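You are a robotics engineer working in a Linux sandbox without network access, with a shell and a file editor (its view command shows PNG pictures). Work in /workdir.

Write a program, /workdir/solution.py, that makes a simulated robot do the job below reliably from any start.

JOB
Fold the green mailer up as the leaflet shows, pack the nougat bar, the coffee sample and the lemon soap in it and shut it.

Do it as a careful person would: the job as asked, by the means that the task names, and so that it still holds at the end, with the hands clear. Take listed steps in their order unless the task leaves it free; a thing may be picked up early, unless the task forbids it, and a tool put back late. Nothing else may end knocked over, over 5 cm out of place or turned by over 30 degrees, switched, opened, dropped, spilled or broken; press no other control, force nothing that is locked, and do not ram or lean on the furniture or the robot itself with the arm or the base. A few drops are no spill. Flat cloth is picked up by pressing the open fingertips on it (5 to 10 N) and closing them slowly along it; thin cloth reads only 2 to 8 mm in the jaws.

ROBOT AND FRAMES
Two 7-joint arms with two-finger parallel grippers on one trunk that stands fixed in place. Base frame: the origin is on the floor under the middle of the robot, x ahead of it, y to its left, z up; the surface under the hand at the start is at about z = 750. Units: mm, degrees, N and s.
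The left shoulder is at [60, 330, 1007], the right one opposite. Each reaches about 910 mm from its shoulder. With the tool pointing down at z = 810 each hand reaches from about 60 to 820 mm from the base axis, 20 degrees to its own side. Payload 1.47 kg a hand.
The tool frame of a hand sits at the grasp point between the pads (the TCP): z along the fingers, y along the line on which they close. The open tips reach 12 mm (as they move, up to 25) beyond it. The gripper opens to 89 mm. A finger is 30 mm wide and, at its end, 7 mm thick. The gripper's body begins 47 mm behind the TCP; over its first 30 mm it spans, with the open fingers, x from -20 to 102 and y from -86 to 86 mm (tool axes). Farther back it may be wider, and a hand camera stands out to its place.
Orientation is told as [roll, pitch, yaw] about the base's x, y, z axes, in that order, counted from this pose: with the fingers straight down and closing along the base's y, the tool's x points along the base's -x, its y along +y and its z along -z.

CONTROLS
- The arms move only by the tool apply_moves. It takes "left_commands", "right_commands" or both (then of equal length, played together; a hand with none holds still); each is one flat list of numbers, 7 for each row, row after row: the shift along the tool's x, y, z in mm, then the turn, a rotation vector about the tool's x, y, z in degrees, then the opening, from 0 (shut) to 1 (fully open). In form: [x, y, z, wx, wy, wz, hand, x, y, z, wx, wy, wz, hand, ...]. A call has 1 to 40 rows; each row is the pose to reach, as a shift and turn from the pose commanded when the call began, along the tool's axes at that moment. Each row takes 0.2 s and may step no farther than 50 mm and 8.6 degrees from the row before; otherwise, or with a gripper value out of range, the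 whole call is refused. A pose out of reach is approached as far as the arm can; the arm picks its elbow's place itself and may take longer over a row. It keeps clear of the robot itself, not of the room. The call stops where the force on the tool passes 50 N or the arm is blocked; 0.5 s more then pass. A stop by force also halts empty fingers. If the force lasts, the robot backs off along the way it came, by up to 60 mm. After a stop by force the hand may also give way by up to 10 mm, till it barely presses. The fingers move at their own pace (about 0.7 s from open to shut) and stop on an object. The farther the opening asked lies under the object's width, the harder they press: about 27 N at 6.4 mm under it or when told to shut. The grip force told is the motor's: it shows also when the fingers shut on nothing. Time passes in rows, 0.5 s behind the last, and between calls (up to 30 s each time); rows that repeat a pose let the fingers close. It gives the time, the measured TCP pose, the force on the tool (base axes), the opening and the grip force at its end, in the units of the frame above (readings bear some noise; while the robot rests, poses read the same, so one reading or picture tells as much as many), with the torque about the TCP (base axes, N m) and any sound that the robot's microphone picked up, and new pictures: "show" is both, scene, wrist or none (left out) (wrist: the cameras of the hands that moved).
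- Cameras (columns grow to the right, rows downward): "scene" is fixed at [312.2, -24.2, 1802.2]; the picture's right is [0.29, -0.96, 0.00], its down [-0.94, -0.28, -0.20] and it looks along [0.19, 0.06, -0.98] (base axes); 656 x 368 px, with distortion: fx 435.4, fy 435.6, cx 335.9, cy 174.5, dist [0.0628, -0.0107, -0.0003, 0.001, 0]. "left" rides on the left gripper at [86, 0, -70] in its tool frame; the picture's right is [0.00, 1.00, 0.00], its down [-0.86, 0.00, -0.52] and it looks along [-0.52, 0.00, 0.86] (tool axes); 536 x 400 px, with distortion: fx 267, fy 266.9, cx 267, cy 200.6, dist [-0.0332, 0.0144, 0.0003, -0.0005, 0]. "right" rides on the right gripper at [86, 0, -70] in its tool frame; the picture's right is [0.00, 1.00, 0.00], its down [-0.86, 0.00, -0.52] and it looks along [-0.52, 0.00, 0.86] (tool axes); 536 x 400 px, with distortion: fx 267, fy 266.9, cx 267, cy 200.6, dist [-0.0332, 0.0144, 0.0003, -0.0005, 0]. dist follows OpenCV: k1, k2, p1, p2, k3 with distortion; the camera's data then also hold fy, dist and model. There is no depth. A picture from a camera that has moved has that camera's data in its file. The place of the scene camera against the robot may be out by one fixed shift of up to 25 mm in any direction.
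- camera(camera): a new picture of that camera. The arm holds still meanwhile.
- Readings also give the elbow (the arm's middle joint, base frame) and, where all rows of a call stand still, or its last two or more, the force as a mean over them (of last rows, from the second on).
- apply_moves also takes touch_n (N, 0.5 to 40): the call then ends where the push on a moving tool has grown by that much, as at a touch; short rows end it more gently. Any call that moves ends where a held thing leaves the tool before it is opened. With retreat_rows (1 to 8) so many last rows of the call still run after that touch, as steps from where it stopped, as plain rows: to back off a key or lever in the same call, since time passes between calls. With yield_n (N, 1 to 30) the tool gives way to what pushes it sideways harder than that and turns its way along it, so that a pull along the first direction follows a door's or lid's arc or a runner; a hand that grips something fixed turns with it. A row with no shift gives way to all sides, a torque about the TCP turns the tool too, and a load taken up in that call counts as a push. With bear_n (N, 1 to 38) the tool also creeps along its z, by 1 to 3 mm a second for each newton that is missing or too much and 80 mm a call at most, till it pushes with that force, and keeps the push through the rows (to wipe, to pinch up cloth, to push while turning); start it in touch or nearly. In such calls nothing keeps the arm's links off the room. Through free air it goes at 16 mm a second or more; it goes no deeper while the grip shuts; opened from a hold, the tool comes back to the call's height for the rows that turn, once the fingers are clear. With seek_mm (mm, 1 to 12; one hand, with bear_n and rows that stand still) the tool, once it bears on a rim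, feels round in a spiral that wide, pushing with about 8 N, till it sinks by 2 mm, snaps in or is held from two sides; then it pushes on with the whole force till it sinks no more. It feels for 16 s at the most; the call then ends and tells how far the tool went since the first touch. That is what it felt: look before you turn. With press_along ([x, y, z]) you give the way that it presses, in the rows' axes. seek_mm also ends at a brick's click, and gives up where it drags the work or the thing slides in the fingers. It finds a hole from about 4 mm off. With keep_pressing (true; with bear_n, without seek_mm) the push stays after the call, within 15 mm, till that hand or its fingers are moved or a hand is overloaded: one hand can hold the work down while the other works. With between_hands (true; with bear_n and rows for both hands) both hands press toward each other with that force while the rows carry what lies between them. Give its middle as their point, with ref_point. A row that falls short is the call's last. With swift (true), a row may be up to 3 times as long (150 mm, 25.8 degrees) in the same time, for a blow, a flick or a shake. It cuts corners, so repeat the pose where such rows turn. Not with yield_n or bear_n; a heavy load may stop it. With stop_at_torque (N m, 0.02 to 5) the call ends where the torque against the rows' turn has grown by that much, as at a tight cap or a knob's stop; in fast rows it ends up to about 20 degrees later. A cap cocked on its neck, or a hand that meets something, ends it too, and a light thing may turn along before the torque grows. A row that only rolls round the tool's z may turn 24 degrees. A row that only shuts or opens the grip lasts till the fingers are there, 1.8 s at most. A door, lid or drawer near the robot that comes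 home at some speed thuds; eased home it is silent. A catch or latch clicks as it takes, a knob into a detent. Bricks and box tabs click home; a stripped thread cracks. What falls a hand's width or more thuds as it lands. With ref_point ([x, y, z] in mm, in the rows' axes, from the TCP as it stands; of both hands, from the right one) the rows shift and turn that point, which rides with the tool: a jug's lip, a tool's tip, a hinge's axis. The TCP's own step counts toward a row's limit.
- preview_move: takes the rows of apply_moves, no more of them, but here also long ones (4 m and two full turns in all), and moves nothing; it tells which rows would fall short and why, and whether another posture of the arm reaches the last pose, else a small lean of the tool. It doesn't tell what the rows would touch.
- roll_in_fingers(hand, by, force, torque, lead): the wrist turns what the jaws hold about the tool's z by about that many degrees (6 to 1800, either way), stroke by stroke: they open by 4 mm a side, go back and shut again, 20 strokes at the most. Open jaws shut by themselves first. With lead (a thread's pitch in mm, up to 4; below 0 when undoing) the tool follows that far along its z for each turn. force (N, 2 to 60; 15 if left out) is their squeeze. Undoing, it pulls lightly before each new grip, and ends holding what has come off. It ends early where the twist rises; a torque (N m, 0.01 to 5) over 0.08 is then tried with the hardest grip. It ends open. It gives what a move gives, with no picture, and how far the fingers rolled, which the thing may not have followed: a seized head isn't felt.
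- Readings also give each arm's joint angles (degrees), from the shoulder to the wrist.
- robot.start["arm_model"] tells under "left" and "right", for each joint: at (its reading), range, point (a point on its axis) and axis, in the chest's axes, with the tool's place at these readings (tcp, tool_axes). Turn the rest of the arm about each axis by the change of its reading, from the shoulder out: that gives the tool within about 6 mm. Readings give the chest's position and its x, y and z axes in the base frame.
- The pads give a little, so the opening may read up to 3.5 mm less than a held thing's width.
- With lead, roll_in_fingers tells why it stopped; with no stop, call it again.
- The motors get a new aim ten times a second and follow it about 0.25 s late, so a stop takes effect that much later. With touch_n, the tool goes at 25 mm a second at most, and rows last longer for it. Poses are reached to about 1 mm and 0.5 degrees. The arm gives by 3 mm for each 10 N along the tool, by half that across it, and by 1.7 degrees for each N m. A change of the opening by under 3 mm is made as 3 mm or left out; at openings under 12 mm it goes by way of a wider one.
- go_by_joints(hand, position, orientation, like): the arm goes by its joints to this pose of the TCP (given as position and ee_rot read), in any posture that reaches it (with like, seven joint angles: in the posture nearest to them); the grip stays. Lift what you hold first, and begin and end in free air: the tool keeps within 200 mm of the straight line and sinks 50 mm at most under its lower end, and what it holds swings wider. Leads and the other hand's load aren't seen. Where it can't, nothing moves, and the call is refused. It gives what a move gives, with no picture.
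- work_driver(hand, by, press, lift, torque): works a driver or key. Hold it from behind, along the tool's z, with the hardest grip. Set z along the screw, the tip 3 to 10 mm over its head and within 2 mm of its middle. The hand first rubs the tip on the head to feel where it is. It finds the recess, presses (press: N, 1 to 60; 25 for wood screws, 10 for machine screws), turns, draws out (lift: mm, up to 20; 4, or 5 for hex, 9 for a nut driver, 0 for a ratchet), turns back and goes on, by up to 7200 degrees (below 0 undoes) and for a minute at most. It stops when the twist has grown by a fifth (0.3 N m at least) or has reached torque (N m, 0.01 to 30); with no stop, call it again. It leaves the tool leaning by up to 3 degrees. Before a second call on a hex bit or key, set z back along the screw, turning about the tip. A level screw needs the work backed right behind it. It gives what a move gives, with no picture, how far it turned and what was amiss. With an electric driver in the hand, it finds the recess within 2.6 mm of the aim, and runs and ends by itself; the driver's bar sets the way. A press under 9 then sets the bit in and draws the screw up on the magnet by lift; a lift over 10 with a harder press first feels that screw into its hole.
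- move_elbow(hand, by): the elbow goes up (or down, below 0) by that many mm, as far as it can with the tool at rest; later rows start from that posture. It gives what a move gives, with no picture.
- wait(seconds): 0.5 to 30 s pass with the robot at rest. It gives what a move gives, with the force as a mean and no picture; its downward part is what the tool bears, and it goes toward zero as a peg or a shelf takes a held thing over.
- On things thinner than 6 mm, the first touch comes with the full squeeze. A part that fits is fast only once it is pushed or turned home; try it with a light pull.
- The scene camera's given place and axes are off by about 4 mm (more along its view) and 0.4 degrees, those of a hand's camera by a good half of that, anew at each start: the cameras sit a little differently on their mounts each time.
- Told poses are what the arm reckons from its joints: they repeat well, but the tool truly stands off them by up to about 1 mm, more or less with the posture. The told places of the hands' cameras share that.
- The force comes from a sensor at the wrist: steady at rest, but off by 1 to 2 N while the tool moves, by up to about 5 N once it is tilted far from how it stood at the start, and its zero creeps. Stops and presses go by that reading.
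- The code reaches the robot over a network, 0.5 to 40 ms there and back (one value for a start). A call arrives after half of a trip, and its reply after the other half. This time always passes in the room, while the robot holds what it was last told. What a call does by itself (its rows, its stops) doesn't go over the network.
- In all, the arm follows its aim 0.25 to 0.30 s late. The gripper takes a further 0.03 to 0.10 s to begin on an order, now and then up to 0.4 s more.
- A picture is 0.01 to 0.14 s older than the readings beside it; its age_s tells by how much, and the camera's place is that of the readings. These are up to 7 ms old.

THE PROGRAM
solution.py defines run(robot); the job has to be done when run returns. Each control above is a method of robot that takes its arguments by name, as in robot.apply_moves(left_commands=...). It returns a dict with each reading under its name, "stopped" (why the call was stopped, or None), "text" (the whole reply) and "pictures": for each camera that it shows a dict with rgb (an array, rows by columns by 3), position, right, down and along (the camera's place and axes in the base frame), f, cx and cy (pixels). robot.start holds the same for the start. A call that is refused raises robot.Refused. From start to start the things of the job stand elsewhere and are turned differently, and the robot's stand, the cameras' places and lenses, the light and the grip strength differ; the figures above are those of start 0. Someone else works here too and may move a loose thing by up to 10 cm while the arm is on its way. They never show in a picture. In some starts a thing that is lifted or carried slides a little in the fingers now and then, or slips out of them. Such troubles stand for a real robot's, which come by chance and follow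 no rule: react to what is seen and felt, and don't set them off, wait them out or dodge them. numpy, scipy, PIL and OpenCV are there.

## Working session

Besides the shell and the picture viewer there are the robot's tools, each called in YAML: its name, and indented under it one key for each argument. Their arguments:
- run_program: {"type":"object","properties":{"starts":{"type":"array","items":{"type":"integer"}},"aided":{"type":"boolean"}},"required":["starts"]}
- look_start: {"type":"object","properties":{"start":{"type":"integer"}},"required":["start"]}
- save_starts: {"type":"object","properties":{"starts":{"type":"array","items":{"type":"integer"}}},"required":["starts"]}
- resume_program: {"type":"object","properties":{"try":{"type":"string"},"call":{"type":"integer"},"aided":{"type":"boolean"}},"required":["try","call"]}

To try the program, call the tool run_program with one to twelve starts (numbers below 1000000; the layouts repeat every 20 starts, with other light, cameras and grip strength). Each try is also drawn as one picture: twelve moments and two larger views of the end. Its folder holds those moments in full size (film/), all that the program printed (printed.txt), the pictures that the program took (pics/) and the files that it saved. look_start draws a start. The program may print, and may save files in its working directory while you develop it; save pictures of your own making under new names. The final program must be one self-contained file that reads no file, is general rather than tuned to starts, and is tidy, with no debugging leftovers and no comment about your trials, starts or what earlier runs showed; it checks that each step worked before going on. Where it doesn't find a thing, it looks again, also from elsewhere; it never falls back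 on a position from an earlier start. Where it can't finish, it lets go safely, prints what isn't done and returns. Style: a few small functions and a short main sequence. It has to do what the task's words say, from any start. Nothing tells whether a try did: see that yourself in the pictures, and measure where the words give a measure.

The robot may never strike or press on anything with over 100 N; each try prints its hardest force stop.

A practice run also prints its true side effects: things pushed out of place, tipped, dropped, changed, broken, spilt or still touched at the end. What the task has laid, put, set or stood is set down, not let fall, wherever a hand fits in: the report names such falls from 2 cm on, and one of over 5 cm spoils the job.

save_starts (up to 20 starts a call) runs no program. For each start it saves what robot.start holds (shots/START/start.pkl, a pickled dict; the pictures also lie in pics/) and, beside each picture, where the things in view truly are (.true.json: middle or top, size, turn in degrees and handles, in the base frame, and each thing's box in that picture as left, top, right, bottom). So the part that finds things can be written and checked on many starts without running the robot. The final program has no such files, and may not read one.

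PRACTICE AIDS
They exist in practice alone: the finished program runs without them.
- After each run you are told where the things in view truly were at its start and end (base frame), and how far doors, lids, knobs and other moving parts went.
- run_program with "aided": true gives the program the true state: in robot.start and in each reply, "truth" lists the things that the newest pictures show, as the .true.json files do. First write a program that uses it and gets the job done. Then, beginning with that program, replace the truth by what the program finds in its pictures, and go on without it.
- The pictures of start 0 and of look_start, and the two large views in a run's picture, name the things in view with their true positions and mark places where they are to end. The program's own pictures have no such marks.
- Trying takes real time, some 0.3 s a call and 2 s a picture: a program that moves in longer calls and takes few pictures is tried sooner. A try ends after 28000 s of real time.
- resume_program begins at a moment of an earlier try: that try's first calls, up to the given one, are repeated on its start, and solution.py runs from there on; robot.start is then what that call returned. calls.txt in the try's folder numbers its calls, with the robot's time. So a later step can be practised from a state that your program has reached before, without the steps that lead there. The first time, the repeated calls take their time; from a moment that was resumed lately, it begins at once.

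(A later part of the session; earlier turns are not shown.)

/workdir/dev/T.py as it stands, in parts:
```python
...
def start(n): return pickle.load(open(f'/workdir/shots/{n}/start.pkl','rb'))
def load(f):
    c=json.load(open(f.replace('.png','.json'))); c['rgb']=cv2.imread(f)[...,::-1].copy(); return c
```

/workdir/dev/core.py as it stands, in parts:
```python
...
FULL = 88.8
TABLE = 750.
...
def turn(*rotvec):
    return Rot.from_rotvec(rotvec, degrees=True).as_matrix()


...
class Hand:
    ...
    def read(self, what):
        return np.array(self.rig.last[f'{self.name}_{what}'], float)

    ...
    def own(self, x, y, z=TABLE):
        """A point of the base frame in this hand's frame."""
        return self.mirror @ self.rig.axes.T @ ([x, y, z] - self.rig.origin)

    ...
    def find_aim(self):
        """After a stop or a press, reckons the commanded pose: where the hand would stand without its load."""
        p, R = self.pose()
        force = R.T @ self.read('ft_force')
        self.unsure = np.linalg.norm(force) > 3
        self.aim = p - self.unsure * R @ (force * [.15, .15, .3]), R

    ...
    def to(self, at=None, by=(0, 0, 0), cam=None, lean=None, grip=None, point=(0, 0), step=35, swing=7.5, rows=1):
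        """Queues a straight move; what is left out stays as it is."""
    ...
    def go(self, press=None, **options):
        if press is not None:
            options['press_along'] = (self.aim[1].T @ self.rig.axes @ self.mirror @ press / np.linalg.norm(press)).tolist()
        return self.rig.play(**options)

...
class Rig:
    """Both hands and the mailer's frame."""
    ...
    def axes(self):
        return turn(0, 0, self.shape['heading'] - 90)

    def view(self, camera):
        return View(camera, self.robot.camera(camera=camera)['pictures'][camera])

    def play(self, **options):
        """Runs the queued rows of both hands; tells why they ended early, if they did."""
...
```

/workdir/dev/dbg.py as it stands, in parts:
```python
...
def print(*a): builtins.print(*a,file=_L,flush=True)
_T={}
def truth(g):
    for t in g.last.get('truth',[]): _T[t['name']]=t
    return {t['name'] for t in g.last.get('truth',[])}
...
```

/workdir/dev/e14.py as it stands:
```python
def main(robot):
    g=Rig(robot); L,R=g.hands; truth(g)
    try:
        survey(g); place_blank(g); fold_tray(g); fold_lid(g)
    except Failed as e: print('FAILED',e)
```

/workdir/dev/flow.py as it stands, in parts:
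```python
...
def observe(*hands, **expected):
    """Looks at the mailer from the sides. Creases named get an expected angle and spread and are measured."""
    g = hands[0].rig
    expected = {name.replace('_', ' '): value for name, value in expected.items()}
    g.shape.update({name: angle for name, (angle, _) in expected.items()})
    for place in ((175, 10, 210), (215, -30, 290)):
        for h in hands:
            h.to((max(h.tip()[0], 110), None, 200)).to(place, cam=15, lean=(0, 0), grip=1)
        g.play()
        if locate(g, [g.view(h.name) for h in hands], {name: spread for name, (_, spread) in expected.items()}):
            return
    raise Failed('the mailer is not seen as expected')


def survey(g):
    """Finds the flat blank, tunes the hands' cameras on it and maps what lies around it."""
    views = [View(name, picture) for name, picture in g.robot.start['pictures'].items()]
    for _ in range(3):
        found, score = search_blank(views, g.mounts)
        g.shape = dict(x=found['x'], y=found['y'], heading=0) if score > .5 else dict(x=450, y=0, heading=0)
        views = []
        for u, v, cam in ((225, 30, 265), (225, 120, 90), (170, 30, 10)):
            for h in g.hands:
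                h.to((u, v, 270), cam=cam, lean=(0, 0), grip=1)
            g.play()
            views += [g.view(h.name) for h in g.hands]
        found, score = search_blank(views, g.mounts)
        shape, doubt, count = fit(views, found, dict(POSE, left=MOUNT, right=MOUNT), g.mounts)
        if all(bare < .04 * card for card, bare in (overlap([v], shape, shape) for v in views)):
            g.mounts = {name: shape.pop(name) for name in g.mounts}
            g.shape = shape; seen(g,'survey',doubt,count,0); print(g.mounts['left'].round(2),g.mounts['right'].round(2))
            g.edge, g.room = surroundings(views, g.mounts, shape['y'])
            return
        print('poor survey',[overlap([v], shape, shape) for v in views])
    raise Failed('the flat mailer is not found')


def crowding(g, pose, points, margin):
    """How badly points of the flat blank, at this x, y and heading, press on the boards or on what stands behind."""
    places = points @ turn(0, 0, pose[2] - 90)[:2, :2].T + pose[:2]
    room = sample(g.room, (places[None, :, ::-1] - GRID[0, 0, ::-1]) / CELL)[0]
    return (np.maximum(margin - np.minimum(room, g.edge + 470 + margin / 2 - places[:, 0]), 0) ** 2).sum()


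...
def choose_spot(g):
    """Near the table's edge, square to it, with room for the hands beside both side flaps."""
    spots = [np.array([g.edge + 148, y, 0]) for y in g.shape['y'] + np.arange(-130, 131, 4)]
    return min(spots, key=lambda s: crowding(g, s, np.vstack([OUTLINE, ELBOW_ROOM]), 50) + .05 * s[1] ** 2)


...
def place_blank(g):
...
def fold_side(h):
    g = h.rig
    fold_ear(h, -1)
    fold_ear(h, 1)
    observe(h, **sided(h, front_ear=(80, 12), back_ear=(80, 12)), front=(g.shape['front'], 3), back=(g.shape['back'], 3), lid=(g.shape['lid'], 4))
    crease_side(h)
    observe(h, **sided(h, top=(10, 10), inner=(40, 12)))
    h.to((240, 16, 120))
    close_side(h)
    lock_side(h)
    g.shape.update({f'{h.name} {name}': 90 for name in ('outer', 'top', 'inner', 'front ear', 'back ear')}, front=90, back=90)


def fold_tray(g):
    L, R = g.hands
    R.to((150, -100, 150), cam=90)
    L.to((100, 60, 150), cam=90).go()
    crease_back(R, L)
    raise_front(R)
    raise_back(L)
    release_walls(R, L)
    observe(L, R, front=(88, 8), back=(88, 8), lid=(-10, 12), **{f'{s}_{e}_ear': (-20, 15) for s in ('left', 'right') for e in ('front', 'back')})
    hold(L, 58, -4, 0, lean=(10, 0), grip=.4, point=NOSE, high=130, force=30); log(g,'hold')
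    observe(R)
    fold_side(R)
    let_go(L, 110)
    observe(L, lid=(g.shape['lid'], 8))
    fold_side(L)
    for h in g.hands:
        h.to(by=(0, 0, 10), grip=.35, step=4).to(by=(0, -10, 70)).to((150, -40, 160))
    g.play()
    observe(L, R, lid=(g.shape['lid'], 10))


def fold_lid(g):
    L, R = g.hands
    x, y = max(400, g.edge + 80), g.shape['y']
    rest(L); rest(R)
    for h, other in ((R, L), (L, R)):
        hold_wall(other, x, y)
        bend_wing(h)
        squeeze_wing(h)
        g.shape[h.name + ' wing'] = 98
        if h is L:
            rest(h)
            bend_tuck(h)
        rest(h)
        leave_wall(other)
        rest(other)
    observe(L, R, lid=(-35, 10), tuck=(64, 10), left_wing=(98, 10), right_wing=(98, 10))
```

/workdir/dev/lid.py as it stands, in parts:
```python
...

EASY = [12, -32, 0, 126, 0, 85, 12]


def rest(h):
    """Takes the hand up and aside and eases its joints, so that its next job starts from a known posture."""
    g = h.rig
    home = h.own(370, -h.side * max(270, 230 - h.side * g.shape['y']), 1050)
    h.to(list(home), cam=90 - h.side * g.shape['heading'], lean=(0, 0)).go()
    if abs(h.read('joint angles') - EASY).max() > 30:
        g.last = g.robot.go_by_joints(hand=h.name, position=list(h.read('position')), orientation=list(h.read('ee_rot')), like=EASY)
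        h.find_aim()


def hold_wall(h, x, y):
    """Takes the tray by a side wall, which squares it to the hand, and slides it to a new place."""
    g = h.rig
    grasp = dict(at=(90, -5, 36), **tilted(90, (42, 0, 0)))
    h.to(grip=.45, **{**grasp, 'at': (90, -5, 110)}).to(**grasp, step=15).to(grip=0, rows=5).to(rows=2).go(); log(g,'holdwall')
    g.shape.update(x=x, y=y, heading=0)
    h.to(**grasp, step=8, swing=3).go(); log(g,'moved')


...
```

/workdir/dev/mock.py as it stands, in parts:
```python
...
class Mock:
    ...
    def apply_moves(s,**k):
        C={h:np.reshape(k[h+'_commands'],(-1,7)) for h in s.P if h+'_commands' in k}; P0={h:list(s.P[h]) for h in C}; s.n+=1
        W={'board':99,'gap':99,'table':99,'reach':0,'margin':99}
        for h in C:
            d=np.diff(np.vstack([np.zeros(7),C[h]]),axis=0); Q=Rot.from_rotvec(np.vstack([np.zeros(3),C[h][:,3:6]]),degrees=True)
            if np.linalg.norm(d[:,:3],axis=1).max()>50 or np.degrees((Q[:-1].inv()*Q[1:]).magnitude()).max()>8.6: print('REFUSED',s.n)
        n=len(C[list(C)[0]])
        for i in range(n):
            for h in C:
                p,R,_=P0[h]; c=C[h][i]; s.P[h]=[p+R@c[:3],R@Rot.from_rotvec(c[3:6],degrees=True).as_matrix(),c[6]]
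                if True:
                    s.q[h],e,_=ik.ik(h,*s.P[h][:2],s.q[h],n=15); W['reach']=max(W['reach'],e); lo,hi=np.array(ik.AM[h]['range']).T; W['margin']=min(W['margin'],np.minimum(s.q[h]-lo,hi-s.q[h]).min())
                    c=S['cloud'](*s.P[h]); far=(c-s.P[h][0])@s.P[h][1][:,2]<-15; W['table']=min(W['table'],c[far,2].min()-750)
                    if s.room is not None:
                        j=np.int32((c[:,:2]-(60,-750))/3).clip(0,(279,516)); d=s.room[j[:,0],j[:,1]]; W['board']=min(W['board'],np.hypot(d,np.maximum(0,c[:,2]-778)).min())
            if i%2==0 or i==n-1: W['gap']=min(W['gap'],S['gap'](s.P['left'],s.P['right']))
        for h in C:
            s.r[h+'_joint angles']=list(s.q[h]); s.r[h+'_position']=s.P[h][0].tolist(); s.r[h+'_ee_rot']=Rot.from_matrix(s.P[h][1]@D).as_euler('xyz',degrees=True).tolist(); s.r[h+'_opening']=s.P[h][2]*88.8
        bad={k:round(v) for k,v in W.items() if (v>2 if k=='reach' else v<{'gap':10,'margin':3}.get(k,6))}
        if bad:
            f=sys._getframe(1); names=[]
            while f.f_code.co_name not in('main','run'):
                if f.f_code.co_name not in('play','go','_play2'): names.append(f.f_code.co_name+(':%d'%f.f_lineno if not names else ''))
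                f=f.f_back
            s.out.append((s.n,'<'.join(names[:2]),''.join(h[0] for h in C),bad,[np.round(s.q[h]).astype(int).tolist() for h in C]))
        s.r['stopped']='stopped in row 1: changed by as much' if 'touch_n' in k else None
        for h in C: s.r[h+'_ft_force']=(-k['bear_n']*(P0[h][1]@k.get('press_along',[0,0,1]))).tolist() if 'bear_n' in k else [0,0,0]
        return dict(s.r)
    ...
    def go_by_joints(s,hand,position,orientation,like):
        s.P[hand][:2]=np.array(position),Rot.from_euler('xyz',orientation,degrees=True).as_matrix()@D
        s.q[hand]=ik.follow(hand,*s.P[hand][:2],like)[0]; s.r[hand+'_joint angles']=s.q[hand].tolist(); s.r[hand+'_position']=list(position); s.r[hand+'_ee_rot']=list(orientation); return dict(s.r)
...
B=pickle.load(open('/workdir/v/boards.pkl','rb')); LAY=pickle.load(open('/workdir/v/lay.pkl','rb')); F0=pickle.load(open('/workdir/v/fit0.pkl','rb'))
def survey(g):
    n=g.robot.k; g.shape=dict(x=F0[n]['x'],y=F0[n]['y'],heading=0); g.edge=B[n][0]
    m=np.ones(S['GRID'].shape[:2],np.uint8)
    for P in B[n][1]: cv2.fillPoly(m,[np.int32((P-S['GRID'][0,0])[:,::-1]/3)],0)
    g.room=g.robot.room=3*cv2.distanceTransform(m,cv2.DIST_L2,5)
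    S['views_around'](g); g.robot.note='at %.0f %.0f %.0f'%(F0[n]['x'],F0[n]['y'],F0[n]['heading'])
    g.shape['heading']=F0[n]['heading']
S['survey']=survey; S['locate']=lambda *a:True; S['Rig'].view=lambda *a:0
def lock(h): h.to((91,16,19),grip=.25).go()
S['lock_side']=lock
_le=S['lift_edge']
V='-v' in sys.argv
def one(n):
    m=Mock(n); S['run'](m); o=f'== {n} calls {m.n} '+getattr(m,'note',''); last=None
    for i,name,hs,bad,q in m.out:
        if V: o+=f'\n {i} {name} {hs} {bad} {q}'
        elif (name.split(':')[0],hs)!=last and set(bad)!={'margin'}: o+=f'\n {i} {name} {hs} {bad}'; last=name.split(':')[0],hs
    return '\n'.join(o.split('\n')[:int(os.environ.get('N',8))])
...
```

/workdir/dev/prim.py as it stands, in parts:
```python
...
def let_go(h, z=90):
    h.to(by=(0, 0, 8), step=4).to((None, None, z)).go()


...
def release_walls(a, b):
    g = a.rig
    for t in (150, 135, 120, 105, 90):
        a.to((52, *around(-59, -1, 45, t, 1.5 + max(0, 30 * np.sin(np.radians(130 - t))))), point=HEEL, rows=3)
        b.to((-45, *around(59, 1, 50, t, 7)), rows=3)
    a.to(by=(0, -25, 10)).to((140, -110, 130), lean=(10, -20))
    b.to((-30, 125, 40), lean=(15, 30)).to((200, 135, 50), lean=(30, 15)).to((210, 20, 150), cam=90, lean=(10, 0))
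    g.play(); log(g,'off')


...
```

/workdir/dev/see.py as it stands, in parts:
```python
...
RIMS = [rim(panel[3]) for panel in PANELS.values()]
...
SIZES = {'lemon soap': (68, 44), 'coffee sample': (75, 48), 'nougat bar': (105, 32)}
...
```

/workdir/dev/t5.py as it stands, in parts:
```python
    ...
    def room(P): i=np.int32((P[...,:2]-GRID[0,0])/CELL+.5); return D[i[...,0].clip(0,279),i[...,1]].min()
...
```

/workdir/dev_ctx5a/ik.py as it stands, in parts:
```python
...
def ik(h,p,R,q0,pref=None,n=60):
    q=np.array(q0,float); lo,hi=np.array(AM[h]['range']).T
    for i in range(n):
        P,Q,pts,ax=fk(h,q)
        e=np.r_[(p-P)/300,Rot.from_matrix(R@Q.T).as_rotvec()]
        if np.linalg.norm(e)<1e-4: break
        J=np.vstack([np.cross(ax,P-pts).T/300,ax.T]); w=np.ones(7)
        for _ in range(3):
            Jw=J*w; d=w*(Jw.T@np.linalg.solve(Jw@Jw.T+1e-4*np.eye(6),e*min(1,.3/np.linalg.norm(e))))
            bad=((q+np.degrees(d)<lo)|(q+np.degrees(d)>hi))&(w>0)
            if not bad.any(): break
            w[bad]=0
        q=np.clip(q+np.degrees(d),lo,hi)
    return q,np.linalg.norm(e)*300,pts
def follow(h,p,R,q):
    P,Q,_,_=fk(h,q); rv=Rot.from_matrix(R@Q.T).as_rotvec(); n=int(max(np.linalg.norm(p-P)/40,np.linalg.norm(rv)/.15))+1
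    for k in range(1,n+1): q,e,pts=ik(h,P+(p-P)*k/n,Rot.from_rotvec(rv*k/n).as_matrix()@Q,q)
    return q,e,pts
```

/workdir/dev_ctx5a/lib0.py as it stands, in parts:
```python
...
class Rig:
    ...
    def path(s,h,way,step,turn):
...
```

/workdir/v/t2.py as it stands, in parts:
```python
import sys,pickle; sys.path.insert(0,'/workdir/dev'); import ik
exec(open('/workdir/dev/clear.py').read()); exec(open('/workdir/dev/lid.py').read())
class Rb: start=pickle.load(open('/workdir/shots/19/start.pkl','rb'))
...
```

```bash
cd /workdir && python3 - <<'E'
s=open('dev/lid.py').read()
old=s[s.index("def rest(h):"):s.index("def hold_wall")]
new='''def home(h):
    return 370, -h.side * max(270, 230 - h.side * h.rig.shape['y']), TABLE + 300


def ease(h):
    """Goes home by the joints, into a posture that leaves each of them room."""
    h.rig.last = h.rig.robot.go_by_joints(hand=h.name, position=list(home(h)), orientation=[0, 0, 180], like=EASY)
    h.find_aim()


def rest(*hands):
    """Takes the hands up and aside, so that their next job starts from a known posture."""
    for h in hands:
        h.to(list(h.own(*home(h))), cam=90 - h.side * h.rig.shape['heading'], lean=(0, 0))
    h.go()
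    for h in hands:
        if abs(h.read('joint angles') - EASY).max() > 30:
            ease(h)


'''
open('dev/lid.py','w').write(s.replace(old,new))
s=open('dev/flow.py').read()
s=s.replace('''def survey(g):''','''def views_around(g):
    views = []
    for u, v, cam in ((170, 30, 10), (225, 120, 90), (225, 30, 225)):
        for h in g.hands:
            h.to((u, v, 270), cam=cam, lean=(0, 0), grip=1)
        g.play()
        views += [g.view(h.name) for h in g.hands]
    return views


def survey(g):''')
s=s.replace('''        views = []
        for u, v, cam in ((225, 30, 265), (225, 120, 90), (170, 30, 10)):
            for h in g.hands:
                h.to((u, v, 270), cam=cam, lean=(0, 0), grip=1)
            g.play()
            views += [g.view(h.name) for h in g.hands]
''','''        views = views_around(g)
''')
s=s.replace('''    release_walls(R, L)
''','''    release_walls(R, L)
    rest(L, R)
''')
s=s.replace('''    let_go(L, 110)
''','''    let_go(L, 110)
    rest(L)
''')
s=s.replace('''    g.play()
    observe(L, R, lid=(g.shape['lid'], 10))
''','''    g.play()
    rest(L, R)
    observe(L, R, lid=(g.shape['lid'], 10))
''')
s=s.replace("    rest(L); rest(R)\n","    rest(L, R)\n")
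open('dev/flow.py','w').write(s)
open('dev/e14.py','w').write('''def main(robot):
    g=Rig(robot); L,R=g.hands; truth(g)
    try:
        ease(L); ease(R); survey(g); place_blank(g); fold_tray(g); fold_lid(g)
    except Failed as e: print('FAILED',e)
''')
E
dev/B see prim lid shut flow e14 && time python3 dev/mock.py 19 13 11 15
```

```text
== 19 calls 153 at 432 8 6
 115 rest:687<fold_tray lr {'reach': 76, 'margin': 0}
== 13 calls 153 at 394 215 24
 70 fold_ear:610<fold_side r {'board': 6}
 118 hold_wall:697<fold_lid l {'reach': 82, 'margin': 1}
 124 bend_wing:716<fold_lid r {'reach': 74}
== 11 calls 153 at 528 61 -11
 43 raise_back:580<fold_tray l {'reach': 10}
 60 release_walls:599<fold_tray lr {'reach': 202}
 61 rest:687<fold_tray lr {'reach': 387}
 70 fold_ear:610<fold_side r {'board': 6}
 95 fold_ear:610<fold_side l {'board': 6}
 115 rest:687<fold_tray lr {'reach': 75, 'margin': 1}
 124 bend_wing:716<fold_lid r {'reach': 18}
== 15 calls 153 at 402 -49 111
 70 fold_ear:610<fold_side r {'board': 6}
 95 fold_ear:610<fold_side l {'board': 6}
real	0m13.725s
user	0m25.338s
sys	0m0.227s
```

```bash
cd /workdir && N=30 python3 dev/mock.py -v 19 13 11 | cut -c1-200
```

```text
== 19 calls 153 at 432 8 6
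 85 close_side:641<fold_side r {'margin': 1} [[-55, -5, 92, 152, 174, 21, -123]]
 86 close_side:641<fold_side r {'margin': 0} [[-66, -35, 116, 133, 175, -9, -115]]
 87 close_side:642<fold_side r {'margin': 0} [[-66, -35, 115, 134, 175, -8, -115]]
 88 lock:74<fold_side r {'margin': 0} [[-67, -36, 117, 134, 175, -7, -114]]
 110 close_side:641<fold_side l {'margin': 1} [[118, 10, -77, 150, 174, 20, -117]]
 111 close_side:641<fold_side l {'margin': 0} [[112, 37, -62, 130, 175, -11, -113]]
 112 close_side:642<fold_side l {'margin': 0} [[112, 37, -62, 131, 175, -10, -113]]
 113 lock:74<fold_side l {'margin': 0} [[112, 38, -61, 131, 175, -9, -112]]
 114 fold_tray:917 lr {'margin': 1} [[171, 25, -121, 142, 163, -28, -114], [-5, -27, 53, 144, 164, -27, -118]]
 115 rest:687<fold_tray lr {'reach': 76, 'margin': 0} [[89, -8, -70, 102, 172, -81, -160], [83, -6, -66, 102, 174, -81, -162]]
== 13 calls 153 at 394 215 24
 70 fold_ear:610<fold_side r {'board': 6} [[46, 19, 9, 135, 17, 5, 127]]
 83 close_side:641<fold_side r {'margin': 0} [[33, 5, 13, 150, 175, 27, -115]]
 84 close_side:641<fold_side r {'margin': 0} [[143, 53, -74, 149, 175, 38, -53]]
 85 close_side:641<fold_side r {'margin': 0} [[131, 48, -63, 126, 152, 7, -49]]
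 92 fold_ear:610<fold_side l {'margin': 1} [[-54, -17, 54, 162, 53, 45, 44]]
 110 close_side:641<fold_side l {'margin': 2} [[-35, -32, 43, 179, 122, 45, -89]]
 111 close_side:641<fold_side l {'margin': 2} [[-38, -36, 84, 169, 148, 12, -95]]
 115 rest:687<fold_tray lr {'margin': 1} [[87, -31, -72, 103, 150, -88, -161], [82, -6, -66, 102, 174, -81, -162]]
 118 hold_wall:697<fold_lid l {'reach': 82, 'margin': 1} [[-8, -13, 16, 180, -10, -21, 17]]
 119 hold_wall:699<fold_lid l {'reach': 76, 'margin': 1} [[-44, 32, 70, 179, 40, -67, -25]]
 124 bend_wing:716<fold_lid r {'reach': 74} [[58, 66, 31, 18, -53, 109, 93]]
 125 bend_wing:719<fold_lid r {'reach': 273} [[79, 7, -29, 116, -10, 39, 50]]
 130 leave_wall:703<fold_lid l {'margin': 1} [[-95, 42, 121, 147, 121, -53, -117]]
== 11 calls 153 at 528 61 -11
 43 raise_back:580<fold_tray l {'reach': 10} [[-32, 92, 71, 44, 0, 76, -102]]
 60 release_walls:599<fold_tray lr {'reach': 202} [[-15, 72, 44, 18, -28, 108, 0], [41, -9, 6, 145, -17, 23, 61]]
 61 rest:687<fold_tray lr {'reach': 387} [[-16, 72, 67, 18, -53, 108, 3], [35, -34, -17, 128, -9, 84, 21]]
 70 fold_ear:610<fold_side r {'board': 6} [[45, 29, -6, 116, 39, 20, 95]]
 85 close_side:641<fold_side r {'margin': 0} [[69, 29, -27, 114, 175, 8, -112]]
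 86 close_side:641<fold_side r {'margin': 1} [[81, 51, -37, 86, 172, -29, -113]]
 95 fold_ear:610<fold_side l {'board': 6} [[11, 14, -2, 136, 48, 26, 56]]
 111 close_side:641<fold_side l {'margin': 0} [[72, 22, -51, 133, 175, 2, -147]]
 112 close_side:642<fold_side l {'margin': 1} [[70, 21, -51, 134, 174, 3, -147]]
 113 lock:74<fold_side l {'margin': 1} [[69, 22, -49, 134, 174, 4, -146]]
 114 fold_tray:917 lr {'margin': 0} [[173, 16, -162, 140, 172, -17, -162], [99, 26, -51, 106, 162, -35, -112]]
 115 rest:687<fold_tray lr {'reach': 75, 'margin': 1} [[171, 1, -164, 102, 172, -81, -163], [82, -6, -65, 102, 174, -81, -162]]
 124 bend_wing:716<fold_lid r {'reach': 18} [[60, 70, -27, 26, -4, 110, 79]]
 125 bend_wing:719<fold_lid r {'reach': 163} [[50, 65, -72, 11, 60, 110, 30]]
 126 squeeze_wing:745<fold_lid r {'reach': 269} [[14, 95, 130, 11, -66, 106, -57]]
 127 squeeze_wing:745<fold_lid r {'reach': 130} [[16, 94, 130, 11, -70, 102, -51]]
 128 squeeze_wing:746<fold_lid r {'reach': 132} [[3, 95, 130, 11, -65, 118, -64]]
 129 rest:687<fold_lid r {'reach': 212} [[3, 46, 87, 11, -70, 149, 22]]
```

```bash
cd /workdir && python3 - <<'E'
s=open('dev/ik.py').read()
s=s.replace("1e-4*np.eye(6)","(1e-4+.3*min(np.linalg.norm(e),.3)**2)*np.eye(6)")
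open('dev/ik.py','w').write(s)
s=open('dev/lid.py').read()
old=s[s.index("def rest(*hands):"):s.index("def hold_wall")]
new='''def rest(*hands):
    """Takes the hands up and aside, so that their next job starts from a known posture."""
    for h in hands:
        h.to(list(h.own(*home(h))))
    h.go()
    for h in hands:
        ease(h)


'''
open('dev/lid.py','w').write(s.replace(old,new))
s=open('dev/flow.py').read()
s=s.replace("np.array([g.edge + 148, y, 0])","np.array([np.clip(420, g.edge + 135, g.edge + 150), y, 0])")
s=s.replace("    x, y = max(400, g.edge + 80), g.shape['y']\n","""    x = max(400, g.edge + 75)
    y = min(np.arange(-200, 250, 5), key=lambda y: crowding(g, np.array([x, y, 0]), RIMS[0][:, 0, 0, :2], 30) + .05 * y ** 2)
""")
open('dev/flow.py','w').write(s)
s=open('dev/mock.py').read()
s=s.replace("m=Mock(n); S['run'](m); o=","m=Mock(n); S['run'](m); o=")
s=s.replace("S['lock_side']=lock","""def lock(h):
    h.rig.robot.note+=' [%.0f %.0f]'%(h.rig.shape['x'],h.rig.shape['y'])*(h.side>0); h.to((91,16,19),grip=.25).go()
S['lock_side']=lock
_lw=S['leave_wall']
def lw(h): h.rig.robot.note+=' [%.0f %.0f]'%(h.rig.shape['x'],h.rig.shape['y'])*(h.side>0); _lw(h)
S['leave_wall']=lw""")
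s=s.replace("W['board']<6","W['board']<5").replace("{'gap':10,'margin':3}.get(k,6)","{'gap':10,'margin':3,'board':4}.get(k,6)")
open('dev/mock.py','w').write(s)
E
dev/B see prim lid shut flow e14 && time python3 dev/mock.py $(seq 0 19) | cut -c1-120
```

```text
== 0 calls 153 at 429 37 -35 [405 -1] [400 0]
 115 rest:687<fold_tray lr {'reach': 71, 'margin': 2}
== 1 calls 153 at 402 -1 -0 [355 1] [400 0]
== 2 calls 153 at 397 13 1 [355 15] [400 0]
== 3 calls 153 at 472 59 -5 [440 49] [400 0]
 115 rest:687<fold_tray lr {'reach': 69, 'margin': 0}
== 4 calls 153 at 493 72 34 [440 50] [400 0]
 115 rest:687<fold_tray lr {'reach': 69, 'margin': 0}
== 5 calls 153 at 373 -45 17 [355 29] [400 0]
 86 close_side:641<fold_side r {'reach': 20, 'margin': 0}
 88 lock:76<fold_side r {'reach': 18, 'margin': 1}
 114 fold_tray:916 lr {'reach': 18, 'margin': 0}
== 6 calls 153 at 420 24 7 [405 2] [400 0]
 115 rest:687<fold_tray lr {'reach': 72, 'margin': 2}
== 7 calls 153 at 428 -50 -1 [405 -48] [400 0]
 83 close_side:641<fold_side r {'board': 2}
 108 close_side:641<fold_side l {'board': 2}
 115 rest:687<fold_tray lr {'reach': 43, 'margin': 1}
== 8 calls 153 at 415 30 14 [405 -12] [400 0]
 115 rest:687<fold_tray lr {'reach': 78, 'margin': 0}
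== 9 calls 153 at 446 31 20 [405 61] [400 0]
 115 rest:687<fold_tray lr {'reach': 49, 'margin': 3}
== 10 calls 153 at 367 -90 -6 [355 -4] [400 0]
== 11 calls 153 at 528 61 -11 [490 139] [430 0]
 115 rest:687<fold_tray lr {'reach': 71, 'margin': 0}
== 12 calls 153 at 515 155 20 [490 81] [430 0]
 60 release_walls:599<fold_tray lr {'reach': 6}
 115 rest:687<fold_tray lr {'reach': 58, 'margin': 2}
== 13 calls 153 at 394 215 24 [355 193] [400 60]
 118 hold_wall:696<fold_lid l {'reach': 47, 'margin': 0}
== 14 calls 153 at 477 41 20 [440 -1] [400 0]
 115 rest:687<fold_tray lr {'reach': 69, 'margin': 1}
== 15 calls 153 at 402 -49 111 [355 1] [400 0]
== 16 calls 153 at 387 19 5 [355 1] [400 0]
== 17 calls 153 at 426 76 -20 [405 138] [400 0]
 115 rest:687<fold_tray lr {'reach': 49, 'margin': 1}
== 18 calls 153 at 383 72 7 [355 34] [400 0]
 86 close_side:641<fold_side r {'reach': 29, 'margin': 1}
 88 lock:76<fold_side r {'reach': 27, 'margin': 1}
 114 fold_tray:916 lr {'reach': 27, 'margin': 1}
== 19 calls 153 at 432 8 6 [405 -10] [400 0]
 115 rest:687<fold_tray lr {'reach': 76, 'margin': 0}
real	0m52.581s
user	1m40.397s
sys	0m0.208s
```

```bash
cd /workdir && cat > dev/post.py <<'E'
"""posture study: python3 dev/post.py"""
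import sys,pickle,os
sys.path.insert(0,'/workdir/dev')
import numpy as np, ik
os.chdir('/tmp'); S={}; exec(open('/workdir/solution.py').read(),S)
S['look']=S['log']=S['tabs']=S['print']=S['wait']=lambda *a:0
class Rb: start=pickle.load(open('/workdir/shots/19/start.pkl','rb'))
def rows(fn,hand,x,y,first):
    g=S['Rig'](Rb); g.shape.update(x=x,y=y,heading=0); h=getattr(g,hand); out=[]
    def play(**k):
        out.extend(h.rows); h.aim=h.rows[-1][:2]; h.grip=h.rows[-1][2]; h.rows=[]; h.unsure=False
    g.play=play; first(h); h.go(); out[:]=out[-1:]; fn(h); return out
def track(hand,R,q):
    lo,hi=np.array(ik.AM[hand]['range']).T; E=0; M=99; V=0; Z=1e9; Q=[]
    for p,A,_ in R:
        q2,e,pts=ik.ik(hand,p,A,q,n=15); V=max(V,abs(q2-q).max()); q=q2; E=max(E,e); M=min(M,np.minimum(q-lo,hi-q).min()); Z=min(Z,pts[3,2]); Q.append(q)
    return E,M,V,Z,np.array(Q)
def family(hand,p,A,q,step=12):
    lo,hi=np.array(ik.AM[hand]['range']).T; q=ik.follow(hand,p,A,q)[0]; out=[q]
    for sg in(1,-1):
        c=q.copy(); prev=None; L=[]
        for i in range(400):
            P,Q,pts,ax=ik.fk(hand,c); n=np.linalg.svd(np.vstack([np.cross(ax,P-pts).T/300,ax.T]))[2][-1]
            n=n*(np.sign(n@prev) if prev is not None else sg*np.sign(n[2])); prev=n
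            c2=c+3*n
            if (c2<lo).any() or (c2>hi).any(): break
            c=ik.ik(hand,p,A,c2)[0]
            if i%step==step-1: L.append(c)
        out=out+L if sg>0 else L[::-1]+out
    return out
if __name__=='__main__':
  for x,y in((355,30),(490,0),(355,-190)):
    R=rows(S['close_side'],'right',x,y,lambda h:h.to((240,16,120),cam=90,lean=(0,0)))
    print(x,y)
    for q in family('right',*R[0][:2],S['EASY'])[:16]:
        E,M,V,Z,Q=track('right',R,q); print(np.round(q).astype(int),ik.fk('right',q)[2][3].round(),'err %.0f margin %.0f vel %.0f z %.0f'%(E,M,V,Z),np.round(Q[-1]).astype(int))
E
python3 dev/post.py
```

```text
355 30
[ 115 -100  -65  144  -75  113   80] [ 228. -574.  977.] err 0 margin 0 vel 14 z 836 [ 141 -115  -93  159 -143  125   98]
[105 -77 -69 145 -65  91  73] [ 181. -589. 1091.] err 0 margin 0 vel 13 z 843 [ 141 -114  -92  159 -142  124   98]
[ 95 -54 -67 147 -52  71  63] [ 127. -552. 1194.] err 0 margin 0 vel 12 z 848 [ 141 -115  -93  159 -143  125   98]
[ 80 -36 -58 149 -36  57  50] [  79. -485. 1261.] err 23 margin 1 vel 19 z 1102 [ 174  -69 -102  145   67  -92  -39]
[ 61 -25 -40 151 -20  51  37] [  47. -423. 1289.] err 23 margin 1 vel 17 z 1089 [ 174  -68 -103  145   67  -91  -39]
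[ 38 -21 -17 152  -8  48  27] [  26. -377. 1299.] err 20 margin 0 vel 19 z 1021 [ 175  -70 -102  144   66  -94  -40]
[ 15 -20   6 152   3  48  19] [  10. -337. 1300.] err 20 margin 0 vel 25 z 925 [ 175  -71 -102  144   66  -95  -40]
[ -8 -22  29 151  14  49  10] [  -5. -295. 1295.] err 0 margin 0 vel 30 z 1221 [ -57  -39  117  132  173  -14 -103]
[-30 -30  50 150  28  54  -1] [ -22. -237. 1278.] err 0 margin 0 vel 28 z 1221 [ -57  -39  117  132  173  -14 -103]
[-47 -45  64 148  45  64 -15] [ -37. -159. 1230.] err 0 margin 0 vel 13 z 1221 [ -57  -39  117  132  173  -14 -103]
[-58 -66  69 146  60  81 -27] [ -35.  -82. 1142.] err 0 margin 5 vel 10 z 1142 [-58 -35 127 136 140 -14 -65]
[-68 -90  67 144  71 103 -35] [  -4.  -40. 1030.] err 0 margin 3 vel 13 z 1030 [-67 -28 140 143 107 -20 -31]
[ -80 -112   60  143   80  125  -40] [ 54. -45. 922.] err 0 margin 0 vel 11 z 917 [-31 -62 108 152  89  20   3]
490 0
[  69  117 -127  121   99  134  -39] [200. -89. 902.] err 0 margin 1 vel 7 z 897 [128 106 -83 139 114  60 -13]
[  80   98 -113  120   85  114  -40] [159. -50. 987.] err 0 margin 17 vel 7 z 987 [124  88 -79 138 109  45 -20]
[  87   76 -102  121   72   93  -36] [ 127.  -52. 1089.] err 0 margin 25 vel 7 z 1089 [117  64 -71 136 104  22 -29]
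[ 91  53 -94 123  56  73 -29] [ 109.  -98. 1186.] err 0 margin 28 vel 8 z 1186 [ 93  37 -47 127 122  -7 -65]
[ 91  31 -86 126  37  58 -16] [ 109. -175. 1257.] err 0 margin 21 vel 15 z 1222 [ 89  36 -47 121 151  -9 -98]
[ 84  13 -75 127  16  50  -1] [ 118. -257. 1290.] err 0 margin 4 vel 12 z 1021 [ 170  -58 -112  130   67  -72  -54]
[ 62   6 -51 128   6  49   7] [ 125. -295. 1295.] err 0 margin 8 vel 19 z 1222 [  88   36  -49  120  167   -9 -117]
[ 37   4 -26 128   2  49  10] [ 127. -308. 1296.] err 0 margin 0 vel 18 z 1223 [  88   36  -51  119  175   -9 -125]
[ 12   3   0 128   0  49  11] [ 129. -316. 1296.] err 0 margin 0 vel 26 z 1223 [  88   36  -51  119  175   -9 -125]
[-13   4  25 128  -2  49  13] [ 130. -324. 1296.] err 0 margin 1 vel 34 z 1223 [  88   36  -51  119  174   -9 -125]
[-38   5  51 128  -6  49  16] [ 133. -336. 1295.] err 0 margin 0 vel 34 z 1223 [  88   36  -51  119  175   -9 -125]
[-61  12  74 127 -15  50  23] [ 141. -372. 1290.] err 0 margin 21 vel 12 z 1103 [  7  37  47 132  74 -51 -43]
[-68  30  86 126 -36  58  38] [ 164. -451. 1258.] err 0 margin 23 vel 11 z 1173 [ 33  27  19 134  77 -36 -36]
[-68  52  93 123 -56  73  51] [ 194. -523. 1189.] err 0 margin 12 vel 7 z 905 [ -48   86   87  143 -128   89   97]
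[-64  75 102 121 -71  92  59] [ 228. -560. 1093.] err 0 margin 0 vel 6 z 849 [ -49  103   89  144 -137  101   87]
[-57  97 112 120 -85 113  63] [ 259. -551.  990.] err 0 margin 0 vel 11 z 849 [ -49  103   89  144 -137  101   87]
355 -190
[  78 -106  -63  144  -77  118   42] [  47. -622.  951.] err 0 margin 0 vel 11 z 861 [  59  -73  -96  181 -135   59   77]
[ 67 -83 -68 146 -68  96  36] [  -6. -615. 1064.] err 0 margin 0 vel 10 z 870 [  59  -73  -96  181 -135   59   76]
[ 57 -60 -67 148 -55  76  27] [ -32. -560. 1172.] err 0 margin 0 vel 8 z 975 [  59  -73  -96  181 -135   59   77]
[ 43 -40 -59 150 -40  60  14] [ -32. -479. 1248.] err 29 margin 0 vel 71 z 1086 [ 130  -39 -103  180   47  -69  -31]
[ 25 -28 -42 152 -24  52   1] [ -19. -405. 1284.] err 30 margin 0 vel 61 z 1125 [ 130  -40 -103  180   47  -69  -32]
[  3 -22 -21 153 -10  49 -10] [  -5. -352. 1297.] err 0 margin 1 vel 28 z 1265 [ -36  -22   62  165  173    9 -141]
[-20 -21   3 153   1  48 -19] [   8. -308. 1299.] err 0 margin 0 vel 11 z 1288 [ -35  -22   61  165  174    9 -143]
[-43 -23  26 153  13  49 -28] [  23. -264. 1295.] err 0 margin 4 vel 9 z 1278 [ -39  -26   71  166  165   10 -127]
[-65 -30  47 152  27  53 -39] [  46. -209. 1279.] err 0 margin 2 vel 7 z 1241 [-41 -38  86 170 147  15 -93]
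[-82 -44  62 150  43  63 -53] [  81. -140. 1235.] err 0 margin 0 vel 10 z 1189 [-38 -51  94 173 137  24 -70]
[-95 -65  68 147  58  80 -65] [ 131.  -79. 1150.] err 0 margin 0 vel 12 z 1150 [-38 -51  94 173 137  24 -70]
[-105  -88   67  146   70  101  -73] [ 184.  -61. 1039.] err 0 margin 0 vel 17 z 1039 [-38 -51  94 173 137  24 -70]
[-117 -110   61  144   79  123  -79] [228. -97. 929.] err 0 margin 0 vel 17 z 929 [-38 -52  94 173 136  24 -69]
```

```bash
cd /workdir && cat > /tmp/p2.py <<'E'
import sys; sys.path.insert(0,'/workdir/dev')
from post import *
import multiprocessing as mp
def path(h):
    h.to((240,16,200)).to((240,16,120)); S['close_side'](h); h.to((91,16,19),grip=.25).go()
def first(h): h.to(list(h.own(*S['home'](h))),cam=90,lean=(0,0))
G=[(355,30),(355,-30),(355,193),(355,-193),(405,0),(405,138),(405,-138),(440,50),(440,-50),(490,139),(490,-139),(490,0)]
RR=[rows(path,'right',x,y,first) for x,y in G]
F=family('right',*RR[0][0][:2],S['EASY'],8)
def job(q):
    o=''
    for R in RR:
        E,M,V,Z,Q=track('right',R,ik.follow('right',*R[0][:2],q)[0]); o+=' %2.0f/%2.0f/%2.0f'%(E,M,V)
    return '%s %s'%(np.round(q).astype(int),ik.fk('right',q)[2][3].round())+'\n      '+o
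print(G)
with mp.Pool(2) as p:
    for o in p.map(job,[q for q in F if ik.fk('right',q)[2][3][2]>1120]): print(o)
E
python3 /tmp/p2.py
```

```text
[(355, 30), (355, -30), (355, 193), (355, -193), (405, 0), (405, 138), (405, -138), (440, 50), (440, -50), (490, 139), (490, -139), (490, 0)]
[105 -74 -45 125 -48 114  66] [ 165. -583. 1124.]
        0/ 0/13  0/ 0/12 36/ 3/20  0/ 0/11  0/ 0/10  0/ 0/10  0/ 0/ 9  0/ 0/ 8  0/ 0/ 9  0/ 0/ 8  0/ 0/ 9  0/ 0/ 6
[ 92 -62 -46 127 -40 103  56] [ 105. -571. 1176.]
        0/ 0/12  0/ 0/11 47/ 1/33  0/ 0/10  0/ 0/ 9  0/ 8/21  0/ 0/ 7  0/ 6/ 8  0/ 0/ 7  0/11/14  0/ 0/ 5  0/ 4/ 6
[ 78 -51 -43 128 -32  94  46] [  52. -537. 1220.]
        0/ 0/30  0/ 1/11 127/ 0/29  0/ 0/10  0/13/12 76/ 0/18  0/ 9/ 7  8/ 0/13  0/15/ 8 63/ 0/22  0/20/ 7  0/ 1/14
[ 63 -43 -36 129 -23  88  36] [  11. -492. 1252.]
       20/ 0/16  0/ 0/15 126/ 0/26  0/ 0/ 8  0/ 0/12 76/ 0/17  0/ 4/12  8/ 1/11  0/ 0/11  0/ 3/23  0/ 0/11  0/21/25
[ 46 -36 -26 130 -15  84  27] [ -18. -444. 1271.]
       20/ 0/18  0/ 0/16 126/ 0/43 31/ 0/66  0/ 1/14  0/ 3/43  0/ 4/10  8/ 1/23  0/10/11  0/ 0/25  0/ 0/14  0/ 0/19
[ 29 -33 -13 130  -7  82  19] [ -36. -398. 1280.]
       20/ 0/20  0/ 0/16  0/ 0/59  0/ 0/30  0/ 0/18  0/ 0/37  0/ 6/13  0/ 0/25  0/ 0/19  0/ 0/26  0/ 0/19  0/ 0/18
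[ 12 -32  -1 131   0  81  11] [ -48. -353. 1283.]
       20/ 0/25  0/ 0/18  0/ 0/59  0/ 0/29  0/ 0/62  0/ 0/47  0/ 1/60  0/ 0/36  0/ 0/58  0/ 1/27  0/ 0/25  0/ 0/26
[ -6 -33  12 130   7  82   4] [ -54. -307. 1281.]
        0/ 0/44  0/ 0/45  0/ 0/61  0/ 0/23  0/ 0/90  0/ 0/67  0/ 1/47  0/ 0/43  0/ 0/66  0/ 0/31  0/ 0/43  0/ 0/34
[-23 -36  24 130  14  84  -4] [ -55. -258. 1272.]
        0/ 0/37  0/ 0/36  0/ 0/68  0/ 0/10  0/ 0/110  0/ 0/81  0/ 0/29  0/ 1/41  0/ 0/90  0/32/11  0/ 0/42  0/ 0/34
[-39 -42  35 129  22  87 -13] [ -47. -203. 1254.]
        0/ 0/15  0/ 0/20  0/ 0/23  0/ 3/ 9  7/ 0/133  0/ 0/87  0/ 1/14  0/ 0/46  0/ 0/104  0/ 9/23  0/ 0/41  0/ 7/17
[-55 -50  42 128  31  93 -23] [ -27. -146. 1224.]
        0/ 6/12  0/ 2/11  0/ 1/18  0/ 2/ 7  0/ 8/12  0/ 6/12  0/13/ 8  0/ 0/44  0/ 0/105  0/ 3/13  0/19/14  0/22/14
[-69 -61  46 127  40 102 -33] [   8.  -94. 1181.]
        0/ 5/ 9  0/ 0/ 9  0/ 8/14  0/ 0/ 9  0/11/ 8  0/ 8/18 66/ 0/92  0/18/14  0/18/ 8  0/15/13  0/13/10  0/27/ 8
[-82 -73  45 125  47 112 -43] [  58.  -59. 1129.]
        0/ 3/15  0/ 0/10  0/10/13  0/ 0/12  0/ 9/ 8  0/ 7/11  0/10/ 9  0/14/ 8  0/14/ 6  0/13/ 9  0/27/ 7  0/25/ 6
```

```bash
cd /workdir && python3 - <<'E'
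s=open('dev/lid.py').read()
s=s.replace("EASY = [12, -32, 0, 126, 0, 85, 12]","EASY = [-23, -36, 24, 130, 14, 84, -4]")
open('dev/lid.py','w').write(s)
s=open('dev/flow.py').read()
s=s.replace("    h.to((240, 16, 120))\n","    rest(h)\n    h.to((240, 16, 200)).to((240, 16, 120))\n")
s=s.replace("""    for h, other in ((R, L), (L, R)):
        hold_wall""","""    first, second = (L, R) if g.shape['y'] > 0 else (R, L)
    for h, other in ((first, second), (second, first)):
        hold_wall""").replace("        if h is L:\n","        if h is second:\n").replace("    rest(L, R)\n    first,","    rest(L, R)\n    first,")
open('dev/flow.py','w').write(s)
s=open('dev/mock.py').read()
s=s.replace("and set(bad)!={'margin'}","and set(bad)!={'margin'} and not(name[:4]=='rest' and set(bad)<={'margin','reach'})")
open('dev/mock.py','w').write(s)
E
dev/B see prim lid shut flow e14 && time python3 dev/mock.py $(seq 0 19) | cut -c1-120 | grep -v "^== .*\] *$" ; python3 dev/mock.py 7 13 5| cut -c1-120
```

```text
 84 close_side:641<fold_side r {'board': 2}
 110 close_side:641<fold_side l {'board': 2}
 60 release_walls:599<fold_tray lr {'reach': 173, 'margin': 1}
== 7 calls 155 at 428 -50 -1 [405 -48] [400 0]
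 84 close_side:641<fold_side r {'board': 2}
 110 close_side:641<fold_side l {'board': 2}
== 13 calls 155 at 394 215 24 [355 193] [400 60]
== 5 calls 155 at 373 -45 17 [355 29] [400 0]
real	0m52.405s
user	1m39.867s
sys	0m0.233s
```

```bash
cd /workdir && python3 - <<'E'
s=open('dev/prim.py').read()
s=s.replace("b.to((-30, 125, 40), lean=(15, 30))","b.to((-30, 90, 44), lean=(15, 30)).to((40, 118, 40), lean=(22, 27))")
open('dev/prim.py','w').write(s)
open('dev/e15.py','w').write('''def main(robot):
    g=Rig(robot); L,R=g.hands; truth(g); out=[]
    try:
        ease(L); ease(R); survey(g); place_blank(g); rest(L,R)
        for name,h in (('lemon soap',R),('coffee sample',R),('nougat bar',L)):
            t=_T[name]; c=h.own(*t['centre']); d=h.mirror@g.axes.T@turn(0,0,t['yaw'])[:,0]
            a=np.degrees(np.arctan2(d[1],d[0])); a=(a-90)%180+90
            for z,cam,gr in((200,135,1),(70,a,(SIZES[name][1]+24)/FULL)):
                h.to((c[0],c[1],z),cam=cam,lean=(0,0),grip=gr).go(); v=g.view(h.name); out.append((name,h.name,v.camera,g.mounts[h.name],dict(_T[name])))
            h.to(by=(0,0,100)).go()
        import pickle; pickle.dump(out,open('items.pkl','wb'))
    except Failed as e: print('FAILED',e)
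''')
E
dev/B see prim lid shut flow e14 && python3 dev/mock.py 11 12 3 | cut -c1-120; dev/B see prim lid shut flow e15
```

```text
== 11 calls 155 at 528 61 -11 [490 139] [430 0]
== 12 calls 155 at 515 155 20 [490 81] [430 0]
== 3 calls 155 at 472 59 -5 [440 49] [400 0]
```

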